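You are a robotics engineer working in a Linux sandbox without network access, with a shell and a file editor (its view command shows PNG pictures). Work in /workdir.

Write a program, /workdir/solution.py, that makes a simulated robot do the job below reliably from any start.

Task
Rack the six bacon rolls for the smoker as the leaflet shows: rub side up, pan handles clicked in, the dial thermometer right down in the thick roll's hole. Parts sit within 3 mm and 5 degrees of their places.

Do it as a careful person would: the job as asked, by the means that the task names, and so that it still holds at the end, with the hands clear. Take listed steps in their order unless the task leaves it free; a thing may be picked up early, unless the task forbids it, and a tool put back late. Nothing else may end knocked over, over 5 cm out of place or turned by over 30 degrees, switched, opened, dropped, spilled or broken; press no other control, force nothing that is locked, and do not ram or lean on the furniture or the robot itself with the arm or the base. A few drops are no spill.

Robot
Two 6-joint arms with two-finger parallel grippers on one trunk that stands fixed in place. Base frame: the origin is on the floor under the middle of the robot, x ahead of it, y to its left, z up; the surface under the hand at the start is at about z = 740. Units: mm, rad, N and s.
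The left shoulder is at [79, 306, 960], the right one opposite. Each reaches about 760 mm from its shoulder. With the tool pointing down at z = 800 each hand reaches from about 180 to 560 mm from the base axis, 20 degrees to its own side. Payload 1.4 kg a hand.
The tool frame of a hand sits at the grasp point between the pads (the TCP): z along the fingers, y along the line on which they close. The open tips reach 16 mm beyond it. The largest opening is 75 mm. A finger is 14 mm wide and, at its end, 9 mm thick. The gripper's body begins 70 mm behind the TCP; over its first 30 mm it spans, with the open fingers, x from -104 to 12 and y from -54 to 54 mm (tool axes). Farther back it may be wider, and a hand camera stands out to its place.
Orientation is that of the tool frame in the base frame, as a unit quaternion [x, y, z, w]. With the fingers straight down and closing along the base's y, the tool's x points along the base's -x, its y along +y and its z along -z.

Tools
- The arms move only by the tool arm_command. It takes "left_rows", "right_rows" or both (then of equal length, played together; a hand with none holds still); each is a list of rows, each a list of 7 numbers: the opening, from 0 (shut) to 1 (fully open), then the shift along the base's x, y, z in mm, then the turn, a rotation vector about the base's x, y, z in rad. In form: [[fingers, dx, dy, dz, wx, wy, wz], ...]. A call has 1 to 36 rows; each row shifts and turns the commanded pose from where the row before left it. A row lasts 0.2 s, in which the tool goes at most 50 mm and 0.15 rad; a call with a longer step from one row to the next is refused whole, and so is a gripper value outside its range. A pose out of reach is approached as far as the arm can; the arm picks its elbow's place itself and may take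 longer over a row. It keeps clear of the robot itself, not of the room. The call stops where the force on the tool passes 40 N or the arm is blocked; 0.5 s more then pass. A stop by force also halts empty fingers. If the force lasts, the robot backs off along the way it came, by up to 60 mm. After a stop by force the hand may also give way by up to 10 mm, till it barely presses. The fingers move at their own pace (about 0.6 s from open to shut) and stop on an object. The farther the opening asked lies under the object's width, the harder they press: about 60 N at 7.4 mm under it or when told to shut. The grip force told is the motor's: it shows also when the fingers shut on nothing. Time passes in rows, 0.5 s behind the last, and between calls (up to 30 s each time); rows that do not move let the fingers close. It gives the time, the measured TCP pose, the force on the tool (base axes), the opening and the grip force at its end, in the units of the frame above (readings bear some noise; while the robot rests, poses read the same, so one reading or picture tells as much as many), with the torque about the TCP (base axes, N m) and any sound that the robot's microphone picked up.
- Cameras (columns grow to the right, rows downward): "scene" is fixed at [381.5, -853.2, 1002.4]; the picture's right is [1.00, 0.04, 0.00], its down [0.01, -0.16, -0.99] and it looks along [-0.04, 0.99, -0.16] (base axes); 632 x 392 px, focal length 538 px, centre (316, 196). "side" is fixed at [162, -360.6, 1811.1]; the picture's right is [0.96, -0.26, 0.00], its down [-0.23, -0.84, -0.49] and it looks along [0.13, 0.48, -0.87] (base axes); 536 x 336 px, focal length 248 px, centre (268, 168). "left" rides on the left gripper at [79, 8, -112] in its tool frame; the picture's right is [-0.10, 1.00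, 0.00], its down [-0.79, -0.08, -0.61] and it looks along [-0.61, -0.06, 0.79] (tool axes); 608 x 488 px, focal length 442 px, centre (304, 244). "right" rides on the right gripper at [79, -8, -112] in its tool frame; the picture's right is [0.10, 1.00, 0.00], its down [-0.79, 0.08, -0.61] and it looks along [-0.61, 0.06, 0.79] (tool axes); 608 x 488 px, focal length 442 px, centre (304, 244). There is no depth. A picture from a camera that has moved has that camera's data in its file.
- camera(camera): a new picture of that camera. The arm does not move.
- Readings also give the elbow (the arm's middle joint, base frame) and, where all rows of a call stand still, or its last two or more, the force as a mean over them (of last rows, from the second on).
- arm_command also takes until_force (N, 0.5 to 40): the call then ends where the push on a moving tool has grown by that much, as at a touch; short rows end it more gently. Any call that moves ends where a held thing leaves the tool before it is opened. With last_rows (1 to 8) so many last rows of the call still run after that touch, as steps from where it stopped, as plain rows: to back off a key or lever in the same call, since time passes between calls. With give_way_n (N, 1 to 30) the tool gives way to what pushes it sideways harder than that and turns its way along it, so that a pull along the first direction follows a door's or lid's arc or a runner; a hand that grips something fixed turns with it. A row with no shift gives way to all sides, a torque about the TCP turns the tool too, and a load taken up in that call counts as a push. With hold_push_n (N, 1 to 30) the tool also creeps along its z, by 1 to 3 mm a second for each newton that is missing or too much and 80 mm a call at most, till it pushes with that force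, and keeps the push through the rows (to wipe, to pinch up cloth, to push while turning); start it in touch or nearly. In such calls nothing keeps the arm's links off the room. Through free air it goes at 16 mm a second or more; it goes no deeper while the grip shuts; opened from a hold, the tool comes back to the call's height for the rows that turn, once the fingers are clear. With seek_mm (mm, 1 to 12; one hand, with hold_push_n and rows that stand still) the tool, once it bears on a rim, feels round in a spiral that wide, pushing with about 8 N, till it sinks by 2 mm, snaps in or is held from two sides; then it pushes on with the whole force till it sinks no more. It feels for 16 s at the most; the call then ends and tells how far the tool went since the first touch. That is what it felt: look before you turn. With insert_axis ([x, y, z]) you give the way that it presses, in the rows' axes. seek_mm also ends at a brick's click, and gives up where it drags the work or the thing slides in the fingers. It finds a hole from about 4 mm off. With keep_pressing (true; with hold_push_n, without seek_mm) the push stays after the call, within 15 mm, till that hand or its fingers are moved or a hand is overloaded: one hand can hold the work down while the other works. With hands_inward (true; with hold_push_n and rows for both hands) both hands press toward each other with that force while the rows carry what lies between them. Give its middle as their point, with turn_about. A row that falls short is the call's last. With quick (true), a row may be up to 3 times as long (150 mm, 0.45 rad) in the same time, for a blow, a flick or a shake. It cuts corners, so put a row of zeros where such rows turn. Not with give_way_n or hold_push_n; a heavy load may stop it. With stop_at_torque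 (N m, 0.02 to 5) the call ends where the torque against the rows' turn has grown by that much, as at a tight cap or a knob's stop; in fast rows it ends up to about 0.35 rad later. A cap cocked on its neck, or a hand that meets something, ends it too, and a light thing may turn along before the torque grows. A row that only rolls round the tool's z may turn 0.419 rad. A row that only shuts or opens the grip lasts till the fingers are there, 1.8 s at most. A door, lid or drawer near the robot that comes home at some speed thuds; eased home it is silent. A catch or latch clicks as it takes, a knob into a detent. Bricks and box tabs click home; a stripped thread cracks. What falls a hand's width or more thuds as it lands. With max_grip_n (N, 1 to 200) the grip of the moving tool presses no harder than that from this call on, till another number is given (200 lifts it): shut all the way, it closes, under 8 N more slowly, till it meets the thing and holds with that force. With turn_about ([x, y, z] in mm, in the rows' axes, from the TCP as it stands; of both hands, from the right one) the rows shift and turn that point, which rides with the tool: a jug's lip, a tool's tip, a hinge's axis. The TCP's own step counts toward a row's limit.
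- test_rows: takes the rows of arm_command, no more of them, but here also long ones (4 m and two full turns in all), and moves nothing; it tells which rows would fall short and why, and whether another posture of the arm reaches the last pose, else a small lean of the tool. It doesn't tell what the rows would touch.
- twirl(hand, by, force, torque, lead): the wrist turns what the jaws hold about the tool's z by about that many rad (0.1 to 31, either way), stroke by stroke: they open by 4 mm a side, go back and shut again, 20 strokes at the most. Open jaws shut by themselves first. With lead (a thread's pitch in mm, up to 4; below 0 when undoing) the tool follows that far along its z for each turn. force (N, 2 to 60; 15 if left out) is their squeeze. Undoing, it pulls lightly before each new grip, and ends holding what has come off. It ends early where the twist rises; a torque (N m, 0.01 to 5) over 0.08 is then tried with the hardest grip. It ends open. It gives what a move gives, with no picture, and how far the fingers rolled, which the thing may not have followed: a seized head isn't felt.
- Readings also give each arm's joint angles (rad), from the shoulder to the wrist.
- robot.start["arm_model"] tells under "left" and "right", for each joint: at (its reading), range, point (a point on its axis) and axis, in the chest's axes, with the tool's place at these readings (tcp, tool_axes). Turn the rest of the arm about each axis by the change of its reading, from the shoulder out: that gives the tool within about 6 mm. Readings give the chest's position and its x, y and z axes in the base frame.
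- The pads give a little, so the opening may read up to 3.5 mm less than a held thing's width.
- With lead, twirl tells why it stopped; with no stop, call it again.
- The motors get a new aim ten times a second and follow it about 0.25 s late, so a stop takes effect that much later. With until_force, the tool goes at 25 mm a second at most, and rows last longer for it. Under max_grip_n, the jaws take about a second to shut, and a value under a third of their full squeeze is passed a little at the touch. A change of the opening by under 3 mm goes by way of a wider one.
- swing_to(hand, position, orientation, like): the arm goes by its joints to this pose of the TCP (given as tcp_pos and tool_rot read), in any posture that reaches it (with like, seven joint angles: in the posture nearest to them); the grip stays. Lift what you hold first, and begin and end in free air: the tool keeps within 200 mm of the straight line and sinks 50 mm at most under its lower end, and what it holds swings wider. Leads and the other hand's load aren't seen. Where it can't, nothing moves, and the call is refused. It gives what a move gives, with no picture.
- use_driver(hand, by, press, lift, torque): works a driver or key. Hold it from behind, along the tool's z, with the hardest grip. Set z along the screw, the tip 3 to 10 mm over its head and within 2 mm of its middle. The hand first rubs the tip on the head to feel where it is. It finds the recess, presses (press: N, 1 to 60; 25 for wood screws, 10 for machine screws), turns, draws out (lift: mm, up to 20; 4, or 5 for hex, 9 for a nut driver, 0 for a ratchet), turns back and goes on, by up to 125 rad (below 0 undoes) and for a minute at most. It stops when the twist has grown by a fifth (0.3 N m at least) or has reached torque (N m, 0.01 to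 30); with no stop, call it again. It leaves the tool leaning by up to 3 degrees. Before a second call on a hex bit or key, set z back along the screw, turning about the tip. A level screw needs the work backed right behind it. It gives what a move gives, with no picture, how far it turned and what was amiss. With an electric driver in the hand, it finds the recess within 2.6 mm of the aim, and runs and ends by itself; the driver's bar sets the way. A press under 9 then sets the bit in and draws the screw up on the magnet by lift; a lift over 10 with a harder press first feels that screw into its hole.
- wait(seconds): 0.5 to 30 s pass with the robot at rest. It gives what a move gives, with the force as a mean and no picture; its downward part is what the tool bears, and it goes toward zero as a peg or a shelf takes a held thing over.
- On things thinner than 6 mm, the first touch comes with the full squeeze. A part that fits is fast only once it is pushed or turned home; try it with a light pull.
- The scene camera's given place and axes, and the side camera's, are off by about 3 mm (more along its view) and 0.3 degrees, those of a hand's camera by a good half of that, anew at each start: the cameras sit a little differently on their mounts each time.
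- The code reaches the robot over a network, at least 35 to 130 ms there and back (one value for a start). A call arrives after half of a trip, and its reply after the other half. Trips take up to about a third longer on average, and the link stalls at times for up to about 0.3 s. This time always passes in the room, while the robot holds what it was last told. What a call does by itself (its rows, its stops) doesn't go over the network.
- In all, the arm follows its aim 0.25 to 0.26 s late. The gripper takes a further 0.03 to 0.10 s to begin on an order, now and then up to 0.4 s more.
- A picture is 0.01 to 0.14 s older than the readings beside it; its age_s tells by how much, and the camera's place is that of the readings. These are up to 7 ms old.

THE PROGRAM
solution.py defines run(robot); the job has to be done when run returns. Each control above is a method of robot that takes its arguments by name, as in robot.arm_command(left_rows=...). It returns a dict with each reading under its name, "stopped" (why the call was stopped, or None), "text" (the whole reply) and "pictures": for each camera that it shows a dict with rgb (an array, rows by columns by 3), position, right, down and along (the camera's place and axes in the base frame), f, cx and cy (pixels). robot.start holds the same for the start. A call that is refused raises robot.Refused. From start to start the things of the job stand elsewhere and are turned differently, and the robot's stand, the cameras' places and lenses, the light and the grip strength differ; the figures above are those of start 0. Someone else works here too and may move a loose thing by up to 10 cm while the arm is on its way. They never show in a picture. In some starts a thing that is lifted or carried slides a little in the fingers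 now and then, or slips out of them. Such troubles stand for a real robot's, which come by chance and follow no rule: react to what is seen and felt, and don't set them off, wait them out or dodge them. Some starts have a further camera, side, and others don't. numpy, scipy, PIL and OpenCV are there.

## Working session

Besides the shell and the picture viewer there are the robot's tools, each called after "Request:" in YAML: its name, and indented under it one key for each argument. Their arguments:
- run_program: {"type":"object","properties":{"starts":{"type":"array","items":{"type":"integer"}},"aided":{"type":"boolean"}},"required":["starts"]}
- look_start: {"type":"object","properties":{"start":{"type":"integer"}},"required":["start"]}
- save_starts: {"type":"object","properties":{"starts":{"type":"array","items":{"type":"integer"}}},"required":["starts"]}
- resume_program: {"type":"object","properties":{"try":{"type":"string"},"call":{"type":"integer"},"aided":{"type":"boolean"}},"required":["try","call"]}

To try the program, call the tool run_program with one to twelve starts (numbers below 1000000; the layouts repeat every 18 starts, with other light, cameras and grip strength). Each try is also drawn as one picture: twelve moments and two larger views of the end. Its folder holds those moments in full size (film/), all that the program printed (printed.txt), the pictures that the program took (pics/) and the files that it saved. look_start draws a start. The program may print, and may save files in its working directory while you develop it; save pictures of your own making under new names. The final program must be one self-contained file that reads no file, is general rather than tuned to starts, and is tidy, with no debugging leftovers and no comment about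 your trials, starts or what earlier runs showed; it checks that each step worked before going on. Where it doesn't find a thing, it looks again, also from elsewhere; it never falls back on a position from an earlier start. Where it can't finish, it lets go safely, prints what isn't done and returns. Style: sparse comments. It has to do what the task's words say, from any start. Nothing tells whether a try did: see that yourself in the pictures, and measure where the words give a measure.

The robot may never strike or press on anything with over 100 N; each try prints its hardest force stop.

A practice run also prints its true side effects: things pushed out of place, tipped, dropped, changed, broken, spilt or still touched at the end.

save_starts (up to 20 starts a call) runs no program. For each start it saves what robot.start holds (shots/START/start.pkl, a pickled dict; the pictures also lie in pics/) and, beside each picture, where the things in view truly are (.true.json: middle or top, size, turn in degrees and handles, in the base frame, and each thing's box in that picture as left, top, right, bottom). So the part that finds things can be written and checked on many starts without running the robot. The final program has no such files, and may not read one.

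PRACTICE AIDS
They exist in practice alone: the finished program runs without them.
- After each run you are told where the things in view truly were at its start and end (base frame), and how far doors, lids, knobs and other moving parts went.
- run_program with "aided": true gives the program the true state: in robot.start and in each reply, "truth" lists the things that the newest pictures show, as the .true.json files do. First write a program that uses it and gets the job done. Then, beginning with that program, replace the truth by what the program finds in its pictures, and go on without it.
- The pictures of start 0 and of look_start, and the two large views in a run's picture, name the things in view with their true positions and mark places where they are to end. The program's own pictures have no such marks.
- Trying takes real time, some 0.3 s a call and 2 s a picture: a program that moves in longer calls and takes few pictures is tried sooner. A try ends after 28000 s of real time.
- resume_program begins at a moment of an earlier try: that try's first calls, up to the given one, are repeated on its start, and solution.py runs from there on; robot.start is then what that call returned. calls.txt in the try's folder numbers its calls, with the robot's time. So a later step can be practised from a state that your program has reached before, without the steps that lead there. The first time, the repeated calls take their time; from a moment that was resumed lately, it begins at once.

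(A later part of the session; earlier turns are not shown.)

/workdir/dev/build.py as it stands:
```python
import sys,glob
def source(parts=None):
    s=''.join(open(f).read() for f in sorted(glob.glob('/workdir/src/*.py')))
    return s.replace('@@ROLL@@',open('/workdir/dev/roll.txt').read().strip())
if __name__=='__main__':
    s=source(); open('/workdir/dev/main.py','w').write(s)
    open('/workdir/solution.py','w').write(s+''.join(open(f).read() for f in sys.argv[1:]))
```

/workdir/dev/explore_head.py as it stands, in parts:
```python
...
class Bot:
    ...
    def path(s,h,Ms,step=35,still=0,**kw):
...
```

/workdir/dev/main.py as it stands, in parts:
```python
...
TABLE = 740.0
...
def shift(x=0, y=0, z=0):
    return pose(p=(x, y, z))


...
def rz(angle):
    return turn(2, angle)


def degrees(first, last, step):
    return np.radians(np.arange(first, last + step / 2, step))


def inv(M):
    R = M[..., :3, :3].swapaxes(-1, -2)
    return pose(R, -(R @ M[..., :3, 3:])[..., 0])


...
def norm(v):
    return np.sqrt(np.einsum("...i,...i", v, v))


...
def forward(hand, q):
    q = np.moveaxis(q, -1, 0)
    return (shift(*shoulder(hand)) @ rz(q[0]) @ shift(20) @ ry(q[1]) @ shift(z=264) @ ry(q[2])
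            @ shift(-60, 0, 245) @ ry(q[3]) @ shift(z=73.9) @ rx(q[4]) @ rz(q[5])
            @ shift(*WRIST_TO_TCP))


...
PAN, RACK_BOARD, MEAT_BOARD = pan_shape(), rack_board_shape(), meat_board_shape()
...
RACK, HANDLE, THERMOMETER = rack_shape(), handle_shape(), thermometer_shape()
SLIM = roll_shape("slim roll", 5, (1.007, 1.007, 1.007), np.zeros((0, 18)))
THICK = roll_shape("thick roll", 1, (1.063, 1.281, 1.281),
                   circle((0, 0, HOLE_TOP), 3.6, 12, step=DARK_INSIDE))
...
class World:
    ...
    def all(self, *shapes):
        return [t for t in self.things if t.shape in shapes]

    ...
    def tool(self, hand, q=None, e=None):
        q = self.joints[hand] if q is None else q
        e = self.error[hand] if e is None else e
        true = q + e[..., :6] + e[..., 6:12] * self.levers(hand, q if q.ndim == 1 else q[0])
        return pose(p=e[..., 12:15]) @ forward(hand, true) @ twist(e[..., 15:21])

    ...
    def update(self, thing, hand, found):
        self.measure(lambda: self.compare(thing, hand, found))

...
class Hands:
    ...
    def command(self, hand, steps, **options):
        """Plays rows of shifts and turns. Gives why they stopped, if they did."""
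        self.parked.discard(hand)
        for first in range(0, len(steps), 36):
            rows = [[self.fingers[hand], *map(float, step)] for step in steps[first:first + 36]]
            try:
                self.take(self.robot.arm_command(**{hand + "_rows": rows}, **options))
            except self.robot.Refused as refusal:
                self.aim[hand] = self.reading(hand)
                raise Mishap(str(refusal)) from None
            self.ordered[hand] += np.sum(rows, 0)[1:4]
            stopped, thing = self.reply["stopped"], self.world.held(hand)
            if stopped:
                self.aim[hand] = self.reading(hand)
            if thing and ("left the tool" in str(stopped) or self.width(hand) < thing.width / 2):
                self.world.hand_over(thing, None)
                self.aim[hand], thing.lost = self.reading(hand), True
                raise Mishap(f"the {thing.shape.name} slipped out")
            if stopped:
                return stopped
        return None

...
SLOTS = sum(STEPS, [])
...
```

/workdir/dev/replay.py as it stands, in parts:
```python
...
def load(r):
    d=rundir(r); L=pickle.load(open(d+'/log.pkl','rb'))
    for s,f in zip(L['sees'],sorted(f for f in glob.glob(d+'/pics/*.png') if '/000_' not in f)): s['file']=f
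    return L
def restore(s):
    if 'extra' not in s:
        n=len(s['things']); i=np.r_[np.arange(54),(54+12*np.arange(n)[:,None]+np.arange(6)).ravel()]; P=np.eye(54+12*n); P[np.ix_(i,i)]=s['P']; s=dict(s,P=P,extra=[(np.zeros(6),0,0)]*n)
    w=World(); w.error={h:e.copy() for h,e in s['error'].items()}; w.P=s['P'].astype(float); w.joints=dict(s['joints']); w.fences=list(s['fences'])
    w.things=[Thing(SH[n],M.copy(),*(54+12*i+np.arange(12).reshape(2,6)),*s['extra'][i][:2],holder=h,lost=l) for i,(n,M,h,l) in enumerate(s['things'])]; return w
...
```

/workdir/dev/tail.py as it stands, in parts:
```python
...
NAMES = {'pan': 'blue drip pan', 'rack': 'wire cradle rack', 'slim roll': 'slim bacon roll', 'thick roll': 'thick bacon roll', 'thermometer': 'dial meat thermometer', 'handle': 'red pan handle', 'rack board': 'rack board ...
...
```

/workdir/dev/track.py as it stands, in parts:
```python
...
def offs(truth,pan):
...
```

```bash
cd /workdir && cat src/c_vision.py
```

```text
# ---------------------------------------------------------------- matching shapes to a picture

def sample(image, uv):
    uv = np.ascontiguousarray(uv, np.float32)
    flat = uv.reshape(len(uv), -1, 2)
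    out = cv2.remap(image, flat, None, cv2.INTER_LINEAR, borderMode=cv2.BORDER_REPLICATE)
    return out.reshape(uv.shape[:-1] + image.shape[2:])


class Lens:
    """A hand camera's projection and the part of its picture that the gripper hides."""

    def __init__(self, data, hand, opening):
        self.hand, self.opening, self.f = hand, opening, data["f"]
        self.centre = np.array([data["cx"], data["cy"]]) - .5
        blind, layers = np.zeros(data["rgb"].shape[:2], np.uint8), []
        for part in (grid((-104, 12), (-62, 62), (-67, -100)), finger(opening, 1, 3),
                     finger(opening, -1, 3)):
            uv = self.project(apply(inv(CAMERA[hand]), part))
            cv2.fillConvexPoly(blind, cv2.convexHull(uv.astype(np.int32)), 1)
            wide = cv2.dilate(blind, np.ones((13, 13)))
            wide[[0, -1]] = wide[:, [0, -1]] = 1
            layers.append(cv2.distanceTransform(1 - wide, cv2.DIST_L2, 3))
        self.room = np.dstack([layers[2], layers[0]])

    def project(self, X):
        return X[..., :2] / np.maximum(X[..., 2:], 1) * self.f + self.centre

    def room_at(self, uv, X):
        """Pixels to the nearest blind part; the fingers do not hide what is before them."""
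        x, y, z = np.moveaxis(apply(CAMERA[self.hand], X), -1, 0)
        before = (z < 25) & ((x > 11) | (x > -12) & (abs(y) < self.opening / 2 + 3))
        return np.where(before, *np.moveaxis(sample(self.room, uv), -1, 0)[::-1])

    def shows(self, X, margin=3):
        return (self.room_at(self.project(X), X) > margin) & (X[..., 2] > 30)

    def flow(self, M, points):
        """How the points' pixels move with a small twist of the thing."""
        X = apply(M, points)
        d = (M[:2, :3] - (X[:, :2] / X[:, 2:])[..., None] * M[2, :3]) * self.f / X[:, 2:, None]
        return np.concatenate([d, np.cross(points[:, None], d)], 2)


class Picture(Lens):
    def __init__(self, data, hand, opening):
        super().__init__(data, hand, opening)
        rgb = data["rgb"].astype(np.float32)
        grey = rgb[-60:, 150:-150].mean((0, 1))
        r, g, b = np.moveaxis(rgb * (grey.mean() / grey) * (62 / grey.mean()) ** .7, 2, 0)
        light = (r + g + b) / 3 + 12
        # Channels: brightness, orange against blue, red against green.
        self.colour = np.dstack([40 * np.log(light / 74), 90 * (r - b) / light,
                                 45 * (r + b - 2 * g) / light])
        self.blurred = {}

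    def chroma(self, pixels):
        level = round(2 * np.log2(max(pixels, .7)))
        if level not in self.blurred:
            self.blurred[level] = cv2.GaussianBlur(self.colour[..., 1:], (0, 0), 2 ** (level / 2))
        return self.blurred[level]

    def likeness(self, colour):
        """From -1 to 1 for each pixel, 0 where it does not tell."""
        light, orange, red = np.moveaxis(cv2.GaussianBlur(self.colour, (0, 0), 1), 2, 0)
        meat = np.maximum(ramp(orange, 55, 70), ramp(red, 5, 11) * ramp(orange, 15, 30))
        if colour == "steel":
            tint = cv2.morphologyEx(abs(orange), cv2.MORPH_BLACKHAT, np.ones((15, 15)))
            like = cv2.dilate(ramp(tint, 8, 22), np.ones((5, 5)))
        else:
            like = {"blue": ramp(-orange, 5, 25), "meat": meat, "streaks": meat,
                    "red": ramp(red, 20, 30) * ramp(orange, 65, 85),
                    "grey": ramp(-abs(orange - 4), -21, -12) * ramp(-abs(light - 4), -28, -20),
                    "white": np.maximum(ramp(light, 15, 28) * ramp(-abs(orange - 5), -25, -15),
                                        meat / 2),
                    "wood": ramp(light, 8, 20) * ramp(orange, 15, 40) * (1 - meat)}[colour]
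        return ((2 * like - 1) * (self.room[..., 0] > 0)).astype(np.float32)


def hidden(X, frames, halves):
    """Whether boxes (camera in each box's frame, half sizes) stand in front of points."""
    out, limit = np.zeros(len(X), bool), 1 - 3 / norm(X)
    middles = inv(frames)[:, :3, 3]
    along = (middles @ X.T / (X * X).sum(1)).clip(0, 1)
    aside = (middles ** 2).sum(1)[:, None] - along * (2 * middles @ X.T - along * (X * X).sum(1))
    for k in np.flatnonzero(aside.min(1, initial=np.inf) < (halves ** 2).sum(1)):
        rays = frames[k, :3, :3] @ X.T + 1e-9
        a, b = ((s * halves[k] - frames[k, :3, 3])[:, None] / rays for s in (-1, 1))
        near, far = np.minimum(a, b).max(0), np.maximum(a, b).min(0)
        out |= (near < far) & (near > 0) & (near < limit)
    return out


def outline(picture, skin, M):
    """Edges where a smooth thing's surface turns out of sight."""
    X = apply(M, skin[:, :3])
    uv = picture.project(X)
    uv -= uv.mean(0)
    axes, _, _ = np.linalg.svd(uv.T @ uv)
    flat = uv @ axes
    flat /= flat.std(0)
    sector = np.floor(np.arctan2(flat[:, 0], flat[:, 1]) * 24 / np.pi)
    order = np.lexsort((-norm(flat), sector))
    pick = order[np.unique(sector[order], return_index=True)[1]]
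    sight = unit(X[pick]) @ M[:3, :3]
    tangent = np.cross(skin[pick, 3:6], sight)
    return edge_rows(skin[pick, :3], unit(tangent))[norm(tangent) > .9]


class View:
    """What the picture holds around a shape's edges and skin, for a pose in the camera."""

    def __init__(self, picture, shape, M, blockers, reach):
        self.picture, self.reach, self.scale = picture, reach, picture.f / norm(M[:3, 3])
        edges, eye, others = shape.edges, inv(M)[:3, 3], blockers
        if shape.skin is not None:
            edges = np.vstack([edges, outline(picture, shape.skin, M)])
        elif shape.solid:
            own = inv(M @ pose(p=shape.boxes[:, :3])), np.maximum(shape.boxes[:, 3:6] - 1.5, .1)
            blockers = [np.concatenate(pair) for pair in zip(blockers, own)]

        def in_sight(points, margin):
            X = apply(M, points)
            return picture.shows(X, margin) & ~hidden(X, *blockers)

        sight = unit(eye - edges[:, :3])
        a, b = (sight * edges[:, 6:9]).sum(1), (sight * edges[:, 9:12]).sum(1)
        facing = np.where(edges[:, 16] > 0, a * b < 0,
                          (np.maximum(a, b) > .08) | ~edges[:, 6:9].any(1))
        along = (sight * edges[:, 3:6]).sum(1, keepdims=True)
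        facing &= abs(along[:, 0]) < .99
        front = edges[:, :3] + 1.3 * edges[:, 15:16] * unit(sight - along * edges[:, 3:6])
        self.edges = edges[facing & in_sight(front, 3 + edges[:, 15] * self.scale)]
        self.share = len(self.edges) / max(facing.sum(), 1)
        self.telltales = edges[:, 17].any() * max(edges[facing, 17].sum(), 10)
        self.skin, self.plain = None, []
        if shape.plain is not None:
            X = apply(M, shape.plain)
            self.plain = picture.project(X[picture.shows(X) & ~hidden(X, *others)])
            # Seen edge-on, a dial is no more than two lines.
            self.telltales /= max(ramp(abs(unit(eye)[2]), .15, .45), .01)
        if shape.skin is not None:
            slant = (unit(eye - shape.skin[:, :3]) * shape.skin[:, 3:6]).sum(1)
            keep = (slant > .35) & in_sight(shape.skin[:, :3], 2 * self.scale)
            self.share = keep.sum() / (slant > .35).sum()
            if keep.sum() < 30:
                self.edges = self.edges[:0]
            self.skin, self.slant = shape.skin[keep], slant[keep]
        self.empty = len(self.edges) < 8
        if not self.empty:
            self.read_edges(M)
            if self.skin is not None:
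                self.skin_uv = picture.project(apply(M, self.skin[:, :3]))
                self.skin_flow = picture.flow(M, self.skin[:, :3])

    def read_edges(self, M):
        """Edge strength across each edge, at half-pixel offsets within reach."""
        picture, edges = self.picture, self.edges
        X = apply(M, edges[:, :3])
        uv, flow = picture.project(X), picture.flow(M, edges[:, :3])
        along = unit((flow[..., :3] @ edges[:, 3:6, None])[..., 0])
        across = along[:, ::-1] * (1, -1)
        self.flow = (across[:, None] @ flow)[:, 0]
        outward = edges[:, 16] * (self.flow[:, :3] * (edges[:, 6:9] + edges[:, 9:12])).sum(1) > 0
        across[outward] *= -1
        self.flow[outward] *= -1
        ray = picture.project(X + edges[:, 15:16] * unit(np.cross(X, edges[:, 3:6] @ M[:3, :3].T)))
        half = abs(((ray - uv) * across).sum(1))
        span = int(self.reach + half.max() + 5)
        line_uv = uv[:, None] + np.arange(-span, span + .1, .5)[:, None] * across[:, None]
        colour = sum(sample(picture.colour, line_uv + k * along[:, None]) for k in (-1.5, 0, 1.5))
        slope = gaussian_filter1d(colour, 1.4, axis=1, order=1) * 2 / 3
        step, free = edges[:, None, 12:15], picture.room_at(line_uv, X[:, None]) > 0
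        self.offsets = np.arange(-self.reach, self.reach + .1, .5)
        row, sides = np.arange(len(edges))[:, None] + 0 * self.offsets, []
        for side in (-1, 1):
            signed = np.where(edges[:, 15:16] > 0, side, -1) * (slope * step).sum(2)
            strength = np.where(step.any(2), np.maximum(signed, 0), norm(slope))
            sides.append(sample(np.float32(np.sqrt(strength * free + 1) - 1),
                                np.dstack([2 * (self.offsets + side * half[:, None] + span), row])))
        self.strength = np.sqrt(sides[0] * sides[1])

    def best_twist(self, S):
        """Searches the twists that S allows, by rounds of random trials."""
        rng, L = np.random.default_rng(0), np.linalg.cholesky(S)
        J, rows = self.flow @ L, np.arange(len(self.flow))
        contrast = self.strength - gaussian_filter1d(self.strength, 16, axis=1)
        trials = rng.normal(size=(1500, 6)) * .9
        for width in (5, 3.5, 2.5, 1.5, 1):
            wide = gaussian_filter1d(maximum_filter1d(contrast, int(2 * width) + 1), width)
            wide[:, [0, -1]] = 0
            index = np.rint(2 * (trials @ J.T + self.reach)).astype(int)
            score = wide[rows, index.clip(0, wide.shape[1] - 1)].sum(1) - (trials ** 2).sum(1)
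            if self.skin is not None:
                some = slice(None, None, 1 + len(self.skin) // 130)
                uv = np.tensordot(np.float32(trials), np.float32(self.skin_flow[some] @ L), (1, 2))
                uv += np.float32(self.skin_uv[some])
                got, known = sample(self.picture.chroma(2 * self.scale), uv), self.skin[some, 6:]
                miss = sum(((got[..., c] - np.float32(known[:, c])) / noise) ** 2
                           for c, noise in enumerate((18, 6)))
                score += 200 * np.exp(-.5 * miss).mean(1)
            best = trials[np.argsort(-score)[:40]]
            step = np.linalg.cholesky(np.linalg.inv(4 * J.T @ J / len(J) / width ** 2
                                                    + 4 * np.eye(6)))
            trials = np.vstack([best, best.repeat(30, 0) + rng.normal(size=(1200, 6)) @ step.T])
        return L @ best[0]

    def equations(self, tolerance):
        """Normal equations for a twist towards the picture, and the match's quality."""
        s, rows = self.strength, np.arange(len(self.edges))
        peak = np.zeros_like(s)
        peak[:, 1:-1] = s[:, 1:-1] * (s[:, 1:-1] >= np.maximum(s[:, :-2], s[:, 2:]))
        k = (peak * np.exp(-.5 * (self.offsets / 1.5 / tolerance) ** 2)).argmax(1)
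        k = k.clip(1, s.shape[1] - 2)
        a, b, c = s[rows, k - 1], peak[rows, k], s[rows, k + 1]
        miss = self.offsets[k] + np.clip(.25 * (a - c) / np.minimum(a - 2 * b + c, -1e-6), -.3, .3)
        noise = max(.6, (.1 if self.skin is None else .5) * self.scale)
        weight = ramp(b, .3, 1.8) / (1 + (miss / max(tolerance, 1.5 * noise)) ** 2) ** 2
        J = self.flow * (weight / noise ** 2)[:, None]
        H, g = J.T @ self.flow, J.T @ miss
        fits = ramp(b, .3, 1.2) * np.exp(-.5 * (miss / 2 / noise) ** 2)
        quality = fits.mean()
        self.proof = fits @ self.edges[:, 17] / self.telltales if self.telltales else 1
        if len(self.plain):
            light, orange, _ = sample(self.picture.colour, self.plain).T
            quality *= ramp(np.mean(ramp(-abs(orange - 4), -28, -18) * ramp(light, -25, -15)), 0, .8)
        if self.skin is None:
            return H, g, quality
        image, likeness = self.picture.chroma(1.3 * self.scale), []
        seen = sample(image, self.skin_uv)
        slope = np.stack([sample(image, self.skin_uv + d) - sample(image, self.skin_uv - d)
                          for d in np.eye(2)], 2) / 2
        for channel, noise in enumerate((9, 2.5)):
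            known, got = self.skin[:, 6 + channel], seen[:, channel]
            J = (slope[:, channel, None] @ self.skin_flow)[:, 0]
            miss = known - got
            weight = self.slant / (1 + ((miss - np.median(miss)) / 1.5 / noise) ** 2)
            # The light may shift and scale each colour.
            light = np.c_[np.ones(len(known)), known, self.skin[:, 3:6]]
            both = np.c_[J, miss]
            both -= light @ np.linalg.solve(light.T * weight @ light + np.diag([0, 1e3, 5, 5, 5]),
                                            light.T * weight @ both)
            normal = both.T * weight @ both / noise ** 2 / 4
            H, g = H + normal[:6, :6], g + normal[:6, 6]
            likeness.append(1 - np.mean(np.minimum(miss ** 2, 3 * known.var() + 9 * noise ** 2))
                            / (2 * known.var() + 2 * noise ** 2))
        return H, g, .3 * quality + .7 * np.mean(likeness)


@dataclass
class Match:
    pose: np.ndarray            # in the camera
    covariance: np.ndarray
    quality: float
    share: float                # how much of the thing is in sight
    telling: bool = False       # nothing else would look like this


def match(picture, shape, guess, S, blockers, least_share):
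    """Fits a shape near a guess with covariance S; None if too little of it is in sight."""
    M, view = guess, View(picture, shape, guess, blockers, 6)
    if view.empty or view.share < least_share:
        return None
    blur = np.sqrt(np.percentile((view.flow @ S * view.flow).sum(1), 90))
    for part in (1, .6, .25) if blur > 15 else (1, .25):
        if blur * part > 2 and not view.empty:
            view = View(picture, shape, M, blockers, int(min(3 * blur * part + 6, 60)))
            if not view.empty:
                M = M @ twist(view.best_twist(S * part ** 2))
    prior = np.linalg.inv(S)
    for tolerance in (4, 2.5, 1.5, 1.2, 1) + (1, 1) * (shape.skin is not None):
        view = View(picture, shape, M, blockers, 9)
        if view.empty:
            return None
        H, g, quality = view.equations(tolerance)
        if tolerance < 2 and quality < shape.good / 2:
            return Match(M, S, quality, view.share)
        last = M
        M = M @ twist(np.linalg.solve(H + prior, g - prior @ untwist(inv(guess) @ M)))
    R = np.linalg.inv(H + spread([1 / 40] * 3, [1 / .4] * 3))
    depth = last[:3, 3] @ last[:3, :3] * shape.blur[2]
    floor = spread([shape.blur[0]] * 3, [shape.blur[1]] * 3)
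    floor[:3, :3] += np.outer(depth, depth)
    doubt = max(.85 / max(quality, .3), 1) ** 4 * max(.7 / view.share, 1)
    telling = view.proof > .45
    if telling and shape.plugs:
        # In clutter, a shape fits nearly as well a little to the side.
        beside = [View(picture, shape, pose(p=way * 8 / view.scale) @ last, blockers, 9)
                  for way in (rz(.6) @ QUARTERS)[:, :3, 0]]
        telling = quality > .33 + np.mean([0 if v.empty else v.equations(1)[2] for v in beside])
    return Match(last @ twist(R @ g), R + doubt * floor, quality, view.share, telling)


def wrong_roll(picture, shape, M, blockers):
    """Whether the picture shows a hole in a slim roll, or none in the thick one."""
    X = apply(M, grid(*[np.arange(-6, 7, 1.5)] * 2, [shape.boxes[0, 5] - 1.5]))
    if unit(inv(M)[:3, 3])[2] < .4 or not all(picture.shows(X) & ~hidden(X, *blockers)):
        return False
    return (np.sort(sample(picture.colour, picture.project(X))[:, 0])[3] < -25) != (shape is THICK)


def scan(picture, camera, rest, taken, edge, number):
    """The likeliest spots of a thing that lies somewhere as in rest, outside the taken hulls."""
    marks = [(colour, weight, p) for colour, weight, points in rest.marks
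             for p in apply(rest.pose, points)]
    radius = max(norm(p[:2]) for _, _, p in marks)
    cell = 3 if radius < 150 else 5
    pad = int(radius / cell) + 2
    floor = grid(np.arange(120, 800, 20), np.arange(-740, 760, 20), [TABLE])
    X = apply(inv(camera), floor)
    floor = floor[picture.shows(X) & (X[:, 2] < 700), :2]
    if not len(floor):
        return []
    corner = floor.min(0) - pad * cell
    size = (np.ptp(floor, axis=0) / cell).astype(int) + 2 * pad + 1
    likeness = {colour: picture.likeness(colour) for colour, _, _ in rest.marks}
    for image, hull in itertools.product(likeness.values(), taken):
        uv = picture.project(apply(inv(camera), hull)).clip(-2000, 2000)
        cv2.fillConvexPoly(image, cv2.convexHull(uv.astype(np.int32)), -.3)
    K = np.array([[picture.f, 0, picture.centre[0]], [0, picture.f, picture.centre[1]], [0, 0, 1]])
    layers = {}
    for colour, z in {(colour, round(p[2] / 4)) for colour, _, p in marks}:
        plane = (inv(camera) @ shift(*corner, 4 * z))[:3, [1, 0, 3]] * (cell, cell, 1)
        layers[colour, z] = cv2.warpPerspective(cv2.GaussianBlur(likeness[colour], (0, 0), 1.5),
                                                K @ plane, size[::-1].tolist(),
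                                                flags=cv2.INTER_LINEAR | cv2.WARP_INVERSE_MAP)
        if colour == "streaks":
            disc = cv2.getStructuringElement(cv2.MORPH_ELLIPSE, (9, 9))
            layers[colour, z] = cv2.morphologyEx(layers[colour, z], cv2.MORPH_CLOSE, disc)
    step = min(110 * cell / radius, 10)
    yaws = degrees(0, max(rest.period - step, 0), step)
    scores = np.zeros((len(yaws), size[0] - 2 * pad, size[1] - 2 * pad), np.float32)
    for score, R in zip(scores, rz(yaws)):
        for colour, weight, p in marks:
            i, j = np.rint(R[:2, :2] @ p[:2] / cell).astype(int) + pad
            score += weight * layers[colour, round(p[2] / 4)][i:i + len(score),
                                                              j:j + score.shape[1]]
    best, which = scores.max(0) / sum(abs(m[1]) for m in marks), scores.argmax(0)
    xy = corner + cell * (pad + np.moveaxis(np.indices(best.shape), 0, -1))
    best[xy[..., 0] < edge] = 0
    found = []
    while len(found) < number and best.max() > .3:
        i = np.unravel_index(best.argmax(), best.shape)
        found.append(shift(*xy[i]) @ rz(yaws[which[i]]))
        best[norm(xy - xy[i]) < 35] = 0
    return found
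```

```bash
cd /workdir && cat dev/replay.py && cat > tmp/t60.py <<'E'
import pickle,sys,glob,numpy as np
np.set_printoptions(precision=1,suppress=True,linewidth=200)
for d in sorted(glob.glob('runs/035_*')):
    L=pickle.load(open(d+'/log.pkl','rb'))
    tp=[t for s in L['sees'] for t in (s['truth'] or []) if t['name']=='blue drip pan'][0]['centre']
    out=[]
    for s in L['sees']:
        p=[t for t in s['post']['things'] if t[0]=='pan']
        if p: out.append(p[0][1][:2,3]-tp[:2])
    out=np.array(out)
    print(d[5:], len(out), *[out[i] for i in (0,3,8,12,20,40,len(out)-1)], abs(out).max(0))
E
python tmp/t60.py
```

```text
import sys,pickle,glob,os,time; sys.path.insert(0,'/workdir/dev')
import build; open(f'/workdir/tmp/_m{os.getpid()}','w').write(build.source()); os.replace(f'/workdir/tmp/_m{os.getpid()}','/workdir/dev/main.py')
import main; from main import *
from util import mont,draw,vecd
np.set_printoptions(precision=2,suppress=True,linewidth=200)
SH={s.name:s for s in (PAN,RACK_BOARD,MEAT_BOARD,RACK,HANDLE,THERMOMETER,SLIM,THICK)}
NAMES = {'pan': 'blue drip pan', 'rack': 'wire cradle rack', 'slim roll': 'slim bacon roll', 'thick roll': 'thick bacon roll', 'thermometer': 'dial meat thermometer', 'handle': 'red pan handle', 'rack board': 'rack board', 'meat board': 'white meat board'}
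MID = {'pan': 15, 'rack': 13.5, 'thermometer': -40.5, 'handle': -31, 'rack board': 18, 'meat board': 40}
def rundir(r): return glob.glob(f'/workdir/runs/{r}*')[0]
def load(r):
    d=rundir(r); L=pickle.load(open(d+'/log.pkl','rb'))
    for s,f in zip(L['sees'],sorted(f for f in glob.glob(d+'/pics/*.png') if '/000_' not in f)): s['file']=f
    return L
def restore(s):
    if 'extra' not in s:
        n=len(s['things']); i=np.r_[np.arange(54),(54+12*np.arange(n)[:,None]+np.arange(6)).ravel()]; P=np.eye(54+12*n); P[np.ix_(i,i)]=s['P']; s=dict(s,P=P,extra=[(np.zeros(6),0,0)]*n)
    w=World(); w.error={h:e.copy() for h,e in s['error'].items()}; w.P=s['P'].astype(float); w.joints=dict(s['joints']); w.fences=list(s['fences'])
    w.things=[Thing(SH[n],M.copy(),*(54+12*i+np.arange(12).reshape(2,6)),*s['extra'][i][:2],holder=h,lost=l) for i,(n,M,h,l) in enumerate(s['things'])]; return w
def data(s): return dict(s['data'],rgb=np.ascontiguousarray(cv2.imread(s['file'])[...,::-1]))
def pic(s): return Picture(data(s),s['hand'],s['width'])
def readq(s):
    d=s['data']; u,_,v=np.linalg.svd(np.c_[d['right'],d['down'],d['along']]); return backward(s['hand'],pose(u@v,d['position'])@inv(s.get('mount',CAMERA[s['hand']])))
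NOB=(np.zeros((0,4,4)),np.zeros((0,3)))
def paint(im,p,shape,M,blockers=NOB,col=(0,255,0),sc=1):
    v=View(p,shape,M,blockers,6)
    if v.empty: return
    X=apply(M,v.edges[:,:3]); uv=p.project(X); al=unit(p.project(apply(M,v.edges[:,:3]+v.edges[:,3:6]*.1))-uv); n=al[:,::-1]*(1,-1); w=v.edges[:,15]*p.f/X[:,2]
    for k in range(len(uv)):
        for s in ((-1,1) if w[k]>0 else (0,)): draw(im,np.array([uv[k]+s*w[k]*n[k]+u*al[k]*1.5 for u in (-1,1)]),col,sc)
def overlay(s,w=None,sc=1):
    w=w or restore(s['post']); p=pic(s); im=cv2.imread(s['file']); im=cv2.resize(im,None,fx=sc,fy=sc,interpolation=cv2.INTER_CUBIC)
    for t in w.things:
        M=w.in_camera(t,s['hand'])[0]
        if not t.lost and p.shows(apply(M,t.shape.hull)).any(): paint(im,p,t.shape,M,w.blockers(w.camera(s['hand']),[t]),(0,255,255) if t.holder else (0,255,0),sc)
    return im
def byn(L,n): return next(s for s in L['sees'] if s['n']==n)
if __name__=='__main__':
    ims=[];lab=[];sc=float(os.environ.get('SC',.8)); raw=os.environ.get('RAW')
    for a in sys.argv[1:]:
        r,ns=a.split(':'); L=load(r)
        for n in ns.split(','): s=byn(L,int(n)); ims.append(cv2.imread(s['file'])[:410] if raw else overlay(s)[:410]); lab.append(r+':'+n)
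    mont(ims,min(len(ims),int(os.environ.get('C',3))),sc=sc,labels=lab)
035_start106 180 [ 1.2 38.2] [-18.6  29.3] [-9.  31.7] [-6.  33.5] [-8.4 37.2] [-8.1 34.9] [ 1.6 38.2] [18.6 39.7]
035_start108 114 [-3.6  1. ] [-3.6  1. ] [-1.   3.6] [4.1 7.1] [5.8 5.3] [6.6 4.5] [13.9  1.7] [14.1  7.9]
035_start109 116 [  6.2 -11.1] [  6.2 -11.1] [ -0.3 -16.8] [  8.7 -14.4] [ 7.4 -8.2] [ 6.2 -8.3] [13.3  0. ] [13.6 19.6]
035_start110 122 [ 3.4 -2.4] [ 3.4 -2.4] [23.  -9.6] [ 15.2 -12.4] [ 11.1 -14.4] [ 12.9 -11. ] [19.4 -7.5] [23.  15.9]
035_start111 198 [-1.7  5. ] [-1.7  5. ] [1.7 0.1] [2.5 0.5] [1.8 0.1] [ 4.  -2.5] [21.2 -6. ] [21.2  8.3]
035_start112 122 [2.1 1.3] [3.9 1. ] [0.3 6.4] [-0.  6.] [1.  5.8] [6.5 6.9] [13.6 10.6] [13.6 10.6]
035_start113 126 [-7.  -2.1] [8.3 0.8] [5.3 3.9] [7.3 4.4] [7.4 4.1] [5.7 3.2] [12.8  3. ] [12.8 12.1]
035_start114 116 [ 12.6 -11.5] [ 4.4 -8.5] [6.9 0.5] [7.7 1.6] [10.8  2.9] [11.5  5.2] [14.4  1.8] [14.7 12.8]
035_start115 112 [-8.2 -0.4] [ 9.1 -5.5] [ 8.6 -5. ] [10.6 -4.6] [10.9 -5.8] [11.9 -3.5] [15.8 -4.2] [15.8  7.9]
035_start116 110 [5.1 6. ] [16.6 -2.7] [ 7.9 -6.6] [ 7.7 -7.8] [ 5.8 -7.2] [ 2. -5.] [ 9.2 -5.7] [16.7  8.9]
035_start117 127 [-2.  -3.5] [12.2  4.4] [-2.3  5.7] [5.3 9.4] [ 1.2 10.3] [ 8.7 12.8] [18.7 11.3] [18.7 13.2]
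035_start124 172 [ 2.5 -6.5] [-5.5 -0.1] [-10.8   2.7] [-10.3   2.6] [-8.8  2.6] [-4.8  0.9] [4.6 0.7] [12.7  6.5]
```

```bash
cd /workdir && cat > tmp/t61.py <<'E'
import sys; sys.path.insert(0,'/workdir/dev')
from replay import *
for d in sorted(glob.glob('runs/035_*')):
    L=pickle.load(open(d+'/log.pkl','rb'))
    tp=[t for s in L['sees'] for t in (s['truth'] or []) if t['name']=='blue drip pan'][0]
    T=shift(*tp['centre'][:2],TABLE)@rz(np.radians(tp['yaw']+90))
    out={'left':[],'right':[]}
    for s in L['sees'][15:]:
        w=restore(s['post']); p=w.all(PAN)[0]
        G=T@inv(p.pose)
        if G[0,0]<0: G=T@rz(np.pi)@inv(p.pose)
        h=s['hand']; a=G@w.tool(h); b=forward(h,w.joints[h])
        if a[2,3]<850: out[h].append(a[:3,3]-b[:3,3])
    print(d[5:], *[f'{h[0]} {np.mean(v,0).round(1)} sd {np.std(v,0).round(1)} base {w.error[h][12:15].round(0)}' for h,v in out.items()], 'yaw', np.degrees(np.arctan2(G[1,0],G[0,0])).round(1))
E
python tmp/t61.py
```

```text
035_start106 l [-0.1 -0.9 -4. ] sd [2.6 5.3 3.2] base [ 9. 24. -1.] r [ 0.3 -3.5 -5.7] sd [1.6 3.4 2.2] base [20. 30. -2.] yaw -1.2
035_start108 l [ 0.6  2.8 -1.4] sd [1.6 4.1 1.7] base [22.  6. -0.] r [-0.3 -1.5 -2.2] sd [1.2 0.8 2. ] base [14. -1.  2.] yaw -0.0
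035_start109 l [ 1.9  3.  -3.1] sd [1.2 4.9 2. ] base [23. -2. -2.] r [ 2.2  2.3 -1.8] sd [1.7 1.5 1.6] base [15. -1. -1.] yaw -0.5
035_start110 l [ 0.5  0.7 -4.1] sd [1.3 1.  1.3] base [30.  1.  2.] r [-1.5  1.5  0.1] sd [5.  4.9 3. ] base [-3. -2.  5.] yaw 1.5
035_start111 l [-1.3 -0.4 -0.6] sd [2.3 3.9 2.6] base [14. -1.  2.] r [ 0.8 -3.5 -3.7] sd [0.9 1.2 1.8] base [21. -2. -3.] yaw 0.6
035_start112 l [-1.8 -2.  -2.8] sd [1.6 6.3 2.2] base [-3.  6.  2.] r [ 2.4 -5.  -9.6] sd [1.7 4.1 1.6] base [26.  7. -7.] yaw -0.5
035_start113 l [-0.8  0.  -1.6] sd [3.2 2.  2.1] base [12. 13. -2.] r [ 3.5 -4.2 -3.3] sd [2.3 7.4 1.5] base [26.  6. -4.] yaw 0.6
035_start114 l [-0.8  1.8 -2.4] sd [3.1 3.4 2.2] base [ 6. 10.  2.] r [ 2.5  0.8 -4.4] sd [1.4 1.1 1.9] base [17.  3. -0.] yaw -0.2
035_start115 l [ 1.2  2.5 -1. ] sd [1.4 1.5 1.6] base [20. -4.  1.] r [  5.2 -10.7  -5.6] sd [3.6 9.4 2.6] base [39. -6. -4.] yaw -0.3
035_start116 l [ 0.2 -1.3  0.1] sd [1.  3.2 1.8] base [ -0. -12.   1.] r [-0.5 -1.5 -2.2] sd [1.2 1.  0.6] base [ 12. -12.  -1.] yaw -0.7
035_start117 l [-1.2 -1.2  1.6] sd [1.  2.1 1.5] base [17. 12.  5.] r [-0.1 -3.  -3.7] sd [3.8 4.1 2.2] base [22. 13. -2.] yaw 0.3
035_start124 l [-0.1 -0.9 -4.5] sd [1.9 5.6 3.1] base [15. -9. -2.] r [ 0.3 -3.1 -7.8] sd [1.6 3.1 2.2] base [19. -3. -3.] yaw -0.7
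```

```bash
cd /workdir && for d in runs/02* runs/03*; do n=$(grep -c "slipped out" $d/notes.txt 2>/dev/null); [ "$n" != "0" ] && [ -n "$n" ] && echo "$d: $(grep 'MISHAP.*slipped out' $d/notes.txt | sed 's/MISHAP the //; s/ slipped out//' | tr '\n' ',')"; done; cat tmp/drop.py; ls runs | wc -l
```

```text
runs/024_start5: slim roll,slim roll,
runs/024_start8: rack,thick roll,
runs/026_start14: slim roll,
runs/027_start17: slim roll,
runs/029_start14: rack,
runs/032_start101: slim roll,slim roll,
runs/032_start103: rack,
runs/033_start141: rack,
runs/035_start110: slim roll,thick roll,
runs/035_start111: slim roll,slim roll,slim roll,slim roll,
runs/035_start113: thick roll,
runs/035_start114: thick roll,

SHORT = True
if SHORT:
    STEPS[:] = STEPS[3:]; SLOTS[:] = sum(STEPS, []); STEPS[0][0].on = None
    _finish, _miss = Job.finish, Job.miss
    def finish(self): self.done[THICK_ROLL] = self.world.all(THICK)[0]; _finish(self)
    Job.finish = finish; Job.miss = lambda self, t, s: 0 if s is THICK_ROLL else _miss(self, t, s)
DROPS = {THERMOMETER: 1, HANDLE: 2}
_put2 = Job.put
def put2(self, t, p, *a):
    w = self.world; hand = t.holder; done = self.__dict__.setdefault('dropped', [])
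    if p.final and t not in done and sum(u.shape is t.shape for u in done) < DROPS.get(t.shape, 0):
        done.append(t); rng = np.random.default_rng(int(abs(t.pose[:3, 3]).sum() * 1e4) % 100000)
        q = joint_path(w.joints[hand], w.joints_for(hand, self.tool_over(t, p, t.shape.depth + 30)), 40)
        self.follow(hand, forward(hand, q[1:int(rng.integers(14, 40))]), 26)
        note('DROP', t.shape.name, w.where(t)[:3, 3]); self.set_fingers(hand, 75); w.hand_over(t, None); t.lost = True
        raise Mishap('dropped on purpose')
    return _put2(self, t, p, *a)
Job.put = put2
71
```

```bash
cd /workdir && cat dev/track.py dev/build.py dev/ed.py; ls runs/035_start111; cat runs/035_start111/printed.txt | head -40
```

```text
"""true offsets of the things in the pan, whenever they change while not held"""
import sys; sys.path.insert(0,'/workdir/dev')
from replay import *
def offs(truth,pan):
    o={}
    for t in truth:
        for sl in SLOTS:
            if NAMES[sl.shape.name]!=t['name'] or sl.shape is THERMOMETER: continue
            e=np.array(t['centre'])-pan-sl.offset[:3,3]-(0,0,MID.get(sl.shape.name,0))
            if norm(e[:2])<25 and abs(e[2])<1.6:
                per=180 if sl.shape.two_way else 360; o[sl.name]=(round(e[0],1),round(e[1],1),(t['yaw']+90+per/2)%per-per/2,t['tilt'])
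    return o
if __name__=='__main__':
  for r in sys.argv[1:]:
    L=pickle.load(open(rundir(r)+'/log.pkl','rb')); last={}; out=[]
    for s in L['sees']:
        for t in s['truth'] or []:
            if t['name']==NAMES['pan']: pan=np.r_[t['centre'][:2],740]
        if 'pan' not in dir(): continue
        held=[h for n,M,h,l in s['post']['things'] if h]
        for k,v in offs(s['truth'],pan).items():
            if k not in last or abs(np.subtract(v,last[k])).max()>1.1:
                out.append(f"#{s['n']} {''.join(w[0] for w in k.split())}({v[0]:.0f},{v[1]:.0f};{v[2]:.0f}"+(f"/{v[3]}" if v[3]>2 else '')+")"); last[k]=v
    print(r,' '.join(out))
import sys,glob
def source(parts=None):
    s=''.join(open(f).read() for f in sorted(glob.glob('/workdir/src/*.py')))
    return s.replace('@@ROLL@@',open('/workdir/dev/roll.txt').read().strip())
if __name__=='__main__':
    s=source(); open('/workdir/dev/main.py','w').write(s)
    open('/workdir/solution.py','w').write(s+''.join(open(f).read() for f in sys.argv[1:]))
def sub(f,*pairs):
    f='/workdir/src/'+f if '/' not in f else f; s=open(f).read()
    for a,b in zip(pairs[::2],pairs[1::2]):
        assert s.count(a)==1,(f,s.count(a),a[:70]); s=s.replace(a,b)
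    open(f,'w').write(s)
def between(f,a,b,new):
    f='/workdir/src/'+f if '/' not in f else f; s=open(f).read(); i=s.index(a); j=s.index(b,i) if b else len(s); open(f,'w').write(s[:i]+new+s[j:])
calls.txt
film
film.png
log.pkl
notes.txt
pics
printed.txt
solution.py
far right roll: the slim roll slipped out
near right roll: the slim roll is gone
near right roll: the slim roll is gone
near right roll: the slim roll is gone
near right roll: the slim roll slipped out
near left roll: the slim roll slipped out
far rack: it is out of place
far right roll: it is out of place
far rack: the meat board has moved
far rack: the hand does not get there
far rack: the hand does not get there
far rack: the hand does not get there
far rack: the hand does not get there
far rack: the hand does not get there
far rack: the hand does not get there
far rack: the slim roll slipped out
far left roll: found no way to take the slim roll
far left roll: found no way to take the slim roll
far left roll: found no way to take the slim roll
far left roll: found no way to take the slim roll
Stopped: too many tries. Not done: far left roll, thick roll, thermometer, left handle, right handle
```

```bash
cd /workdir && for s in 106 108 109 110 111 112 113 114 115 116 117 124; do python dev/track.py 035_start$s; done
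```

```text
035_start106 #50 nr(0,1;0) #78 fr(1,0;0) #163 frr(1,1;0) #179 fmr(-0,-1;-1) #200 flr(-1,-1;0) #218 nrr(0,1;0) #255 nlr(0,0;0) #349 tr(0,0;0) #406 rh(0,0;0) #425 lh(0,0;0)
035_start108 #53 fr(-0,0;0) #70 nr(-1,1;0) #102 frr(1,0;0) #120 fmr(-1,-1;0) #138 flr(-1,-1;0) #158 nrr(-1,1;0) #161 nrr(-1,2;0) #179 nlr(-1,0;0) #203 tr(0,0;-2) #206 tr(0,0;-2) #269 lh(0,0;0) #289 rh(0,0;0)
035_start109 #51 fr(-0,2;0) #66 nr(-1,2;0) #93 frr(-0,2;0) #118 fmr(-1,2;0) #136 flr(-0,3;0) #152 nrr(-1,1;0) #155 nrr(0,2;0) #174 nlr(0,2;1) #197 tr(-1,1;0) #267 lh(0,0;0) #290 rh(0,0;0)
035_start110 #52 fr(1,-1;0) #79 nr(0,0;0) #107 frr(2,-1;0) #126 fmr(2,0;0/4) #129 fmr(2,1;0) #147 flr(1,-1;0) #176 nrr(0,0;0) #194 nlr(0,1;0) #230 tr(0,1;0) #280 lh(0,0;0) #301 rh(0,0;0)
035_start111 #60 fr(1,-1;0) #84 nr(0,-1;0) #130 frr(-0,-2;0) #153 fr(1,-4;0) #153 fmr(2,-1;0) #171 flr(1,-1;0) #252 nrr(1,0;0) #288 nlr(0,1;0) #440 fr(-0,0;0) #471 frr(1,1;0)
035_start112 #48 fr(1,1;0) #77 nr(0,1;0) #107 frr(1,2;1) #125 fmr(1,3;0) #148 fmr(2,0;0) #167 flr(-0,2;0) #185 nrr(0,2;0) #204 nlr(-1,2;0) #226 tr(-1,1;0) #276 lh(0,0;-1) #297 rh(0,0;0)
035_start113 #47 fr(1,0;0) #65 nr(0,1;0) #95 frr(1,0;0) #114 fmr(-0,2;0) #133 flr(-0,0;0) #168 nrr(1,1;0) #190 nlr(0,0;0) #244 tr(1,0;0) #306 lh(0,0;0) #329 rh(0,0;0)
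035_start114 #59 fr(-0,1;0) #77 nr(-1,2;0) #110 frr(2,1;0) #129 fmr(1,1;0/4) #132 fmr(1,2;1) #150 flr(1,0;0) #168 nrr(0,2;0) #171 nrr(0,2;0) #188 nlr(0,0;0) #224 tr(1,2;0) #293 lh(0,0;0) #319 rh(0,0;0)
035_start115 #53 fr(-1,1;0) #71 nr(-1,2;0) #78 nr(-1,0;0) #108 frr(-2,1;0) #127 fmr(-1,1;0) #145 flr(-0,0;0) #162 nrr(0,2;1) #182 nlr(-1,0;0) #209 tr(-1,0;0) #263 lh(0,0;0) #284 rh(0,0;0)
035_start116 #45 fr(-0,1;0) #64 nr(-2,-1;0) #97 frr(-0,2;1) #115 fmr(-0,1;0) #133 flr(1,-1;0) #150 nrr(-1,0;0) #172 nlr(-1,0;0) #200 tr(-1,0;0) #253 lh(0,0;0) #273 rh(0,0;0)
035_start117 #48 fr(-0,-1;0) #65 nr(0,0;0) #94 frr(-0,1;1) #116 frr(1,-1;0) #135 fmr(-1,-2;-1) #159 flr(-0,0;1) #177 nrr(0,0;0) #213 nlr(0,0;0) #237 tr(-1,-1;0) #291 lh(0,0;0) #309 rh(0,0;0)
035_start124 #55 nr(0,1;0) #77 fr(-1,-1;0) #127 frr(-1,0;0) #146 fmr(-1,0;0) #149 fmr(-1,1;0) #165 flr(-1,-1;0) #185 nrr(0,0;0) #226 nlr(-1,0;0) #317 tr(0,0;0) #394 rh(0,0;0) #413 lh(0,0;0)
```

```bash
cd /workdir && cat > dev/final.py <<'E'
"""last true offsets per slot (aided runs)"""
import sys; sys.path.insert(0,'/workdir/dev')
from track import *
A=[]
for d in sorted(sum([glob.glob(f'/workdir/runs/{r}*') for r in sys.argv[1:]],[])):
    if not os.path.exists(d+'/log.pkl'): continue
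    L=pickle.load(open(d+'/log.pkl','rb')); last={}; pan=None
    for s in L['sees']:
        for t in s['truth'] or []:
            if t['name']==NAMES['pan']: pan=np.r_[t['centre'][:2],740]
        if pan is not None: last.update(offs(s['truth'] or [],pan))
    row=[last.get(sl.name,(np.nan,)*4)[:2] for sl in SLOTS if sl.shape in (RACK,SLIM,THICK)]
    A.append(row); print(d[14:].ljust(14),' '.join(f'{x:4.1f},{y:4.1f}|' for x,y in row), f'max {np.nanmax(norm(np.array(row,float))):.1f}')
A=np.array(A,float); print('mean'.ljust(14),' '.join(f'{x:4.1f},{y:4.1f}|' for x,y in np.nanmean(A,0))); print('sd'.ljust(14),' '.join(f'{x:4.1f},{y:4.1f}|' for x,y in np.nanstd(A,0)))
E
python dev/final.py 032 033 035
```

```text
032_start105    nan, nan|  nan, nan|  nan, nan|  nan, nan|  nan, nan|  nan, nan|  nan, nan|  nan, nan| max nan
033_start106    nan, nan|  nan, nan|  nan, nan|  nan, nan|  nan, nan|  nan, nan|  nan, nan|  nan, nan| max nan
035_start106    0.6, 0.0| -0.6, 1.0|  0.6, 1.0| -0.4,-1.0| -1.4,-1.0|  0.4, 1.0|  0.4, 0.0|  0.4, 1.0| max 1.7
035_start108   -0.4, 0.0| -0.6, 2.0|  0.6, 0.0| -1.4, 0.0| -0.4,-1.0| -0.6, 2.0| -0.6,-1.0|  0.4, 0.0| max 2.1
035_start109   -0.4, 2.0| -0.6, 1.0| -0.4, 1.0| -1.4, 2.0| -0.4, 3.0|  0.4, 2.0|  0.4, 3.0| -0.6, 0.0| max 3.0
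035_start110    0.6,-1.0|  0.4, 0.0|  1.6,-1.0|  1.6, 1.0|  0.6,-1.0|  0.4, 0.0|  0.4, 1.0|  0.4, 1.0| max 1.9
035_start111    0.6,-1.0|  1.4, 0.0|  0.6, 1.0|  1.6, 0.0|  0.6,-1.0|  1.4, 0.0|  0.4, 1.0|  nan, nan| max 1.6
035_start112    1.6, 1.0|  0.4, 1.0|  0.6, 2.0|  1.6, 0.0| -0.4, 2.0|  0.4, 2.0| -0.6, 2.0| -0.6, 1.0| max 2.1
035_start113    0.6, 0.0|  0.4, 1.0|  0.6, 0.0| -0.4, 2.0| -0.4, 0.0|  1.4, 1.0|  0.4, 0.0|  1.4, 0.0| max 2.0
035_start114   -0.4, 1.0|  0.4, 2.0|  0.6, 1.0|  0.6, 2.0|  0.6, 0.0|  0.4, 3.0|  0.4, 0.0|  1.4, 2.0| max 3.0
035_start115   -1.4, 1.0| -0.6, 0.0| -2.4, 1.0| -1.4, 1.0| -0.4, 0.0|  1.4, 1.0| -0.6,-1.0| -0.6, 0.0| max 2.6
035_start116   -0.4, 1.0| -0.6,-1.0| -0.4, 2.0| -0.4, 1.0|  0.6,-1.0| -0.6, 0.0| -0.6, 1.0| -0.6, 0.0| max 2.0
035_start117   -0.4,-1.0|  0.4, 0.0|  0.6,-1.0| -1.4,-2.0| -0.4, 0.0|  0.4, 1.0|  0.4, 0.0| -0.6, 0.0| max 2.4
035_start124   -1.4,-1.0|  0.4, 0.0| -1.4, 0.0| -1.4, 1.0| -0.4,-1.0|  0.4, 0.0| -0.6, 0.0|  0.4, 1.0| max 1.7
mean           -0.1, 0.2|  0.1, 0.6|  0.1, 0.6| -0.2, 0.6| -0.1,-0.1|  0.5, 1.1| -0.0, 0.5|  0.1, 0.5|
sd              0.8, 1.0|  0.6, 0.9|  1.0, 1.0|  1.2, 1.2|  0.6, 1.3|  0.6, 1.0|  0.5, 1.1|  0.7, 0.7|/workdir/dev/final.py:13: RuntimeWarning: All-NaN slice encountered
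  A.append(row); print(d[14:].ljust(14),' '.join(f'{x:4.1f},{y:4.1f}|' for x,y in row), f'max {np.nanmax(norm(np.array(row,float))):.1f}')
```

```bash
cd /workdir && cat > tmp/t62.py <<'E'
import sys; sys.path.insert(0,'/workdir/dev')
from track import *
E_=[];T_=[]
for d in sorted(glob.glob('/workdir/runs/035*')):
    L=pickle.load(open(d+'/log.pkl','rb')); last={}; pan=None
    for s in L['sees']:
        for t in s['truth'] or []:
            if t['name']==NAMES['pan']: pan=np.r_[t['centre'][:2],740]
        if pan is not None: last.update(offs(s['truth'] or [],pan))
    w=restore(s['post']); P=w.all(PAN)[0].pose
    row=[];tr=[]
    for sl in SLOTS:
        if sl.shape not in (RACK,SLIM,THICK): continue
        e=min(((inv(P)@t.pose)[:3,3]-sl.offset[:3,3] for t in w.all(sl.shape)),key=norm)
        row.append(e[:2] if norm(e)<10 else (np.nan,)*2); tr.append(last.get(sl.name,(np.nan,)*4)[:2])
    E_.append(row);T_.append(tr)
    print(d[-8:],' '.join(f'{x:4.1f},{y:4.1f}|' for x,y in row))
E_=np.array(E_,float);T_=np.array(T_,float);D=T_-E_
print('est mean',np.nanmean(E_,(0,1)),'sd',np.nanstd(E_,(0,1)))
print('true-est mean',np.nanmean(D,0).T,'\nsd',np.nanstd(D,0).T, '\nper run',np.nanmean(D,1).T)
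E
python tmp/t62.py
```

```text
start106  1.1, 0.2| -0.1, 1.1|  0.4, 0.8| -1.2,-0.5| -1.2,-0.8|  0.1, 0.4|  0.2, 0.4|  0.3, 1.1|
start108 -0.1,-0.1|  0.1, 1.6|  0.9, 0.4| -0.6,-0.4| -0.2,-0.4| -0.3, 1.4|  0.5,-0.1|  1.0, 0.5|
start109 -0.1, 1.9|  0.2, 1.4|  0.4, 0.9| -0.8, 2.2|  0.2, 3.0|  0.1, 1.4|  0.8, 3.1|  0.6, 0.2|
start110  1.3,-0.9|  0.8, 0.1|  2.1,-0.7|  2.0, 0.7|  0.8,-0.1|  1.2,-0.2|  1.5, 1.8|  1.2, 1.1|
start111  0.6,-0.9|  1.2,-0.4|  0.4, 0.7|  1.6,-0.3|  nan, nan|  1.9,-1.1|  1.2, 0.2|  nan, nan|
start112  1.5, 1.4|  0.2, 0.8|  0.8, 2.1|  1.5, 0.1|  0.0, 1.7|  0.7, 1.3| -0.6, 1.1|  0.2, 1.0|
start113  0.6, 0.2| -0.2, 1.0| -0.1,-0.4| -0.6, 1.4| -0.0,-0.6|  1.0, 0.7|  0.6, 0.3|  1.2, 0.3|
start114  0.3, 0.8|  0.2, 2.0|  0.9, 1.5|  0.9, 2.0|  0.9, 1.2|  0.6, 2.3|  1.3, 0.8|  2.5, 2.4|
start115 -1.6, 1.1| -0.7, 0.4| -2.2, 1.4| -0.9, 1.3| -0.4,-0.1|  1.3, 1.1| -0.3,-0.8| -0.1,-0.3|
start116 -0.5, 0.7| -0.9,-0.6| -0.4, 2.8| -0.9, 0.8|  0.4,-0.8| -0.3,-0.2| -0.3, 1.1| -0.2, 0.6|
start117 -0.2,-1.7|  0.6, 0.2|  0.7,-0.3| -1.2,-2.1| -0.2, 0.1|  0.9, 0.2|  0.8, 0.6|  0.1,-0.3|
start124 -0.4,-0.8|  0.8,-0.3| -1.9, 0.2| -1.6, 0.6| -0.8,-0.5|  0.8,-0.7| -0.0, 0.4|  0.5, 1.0|
est mean [0.27 0.53] sd [0.88 1.  ]
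true-est mean [[-0.29 -0.12 -0.06 -0.09 -0.17 -0.19 -0.49 -0.54]
 [-0.   -0.02 -0.19  0.1  -0.23  0.53 -0.24 -0.13]] 
sd [[0.37 0.43 0.4  0.45 0.26 0.35 0.39 0.43]
 [0.28 0.28 0.37 0.31 0.48 0.32 0.54 0.28]] 
per run [[ 0.06 -0.53 -0.54 -0.61 -0.14 -0.17  0.18 -0.46 -0.14  0.   -0.3  -0.19]
 [-0.09 -0.1   0.01 -0.23  0.45  0.17  0.15 -0.23 -0.15 -0.16  0.04  0.01]]
```

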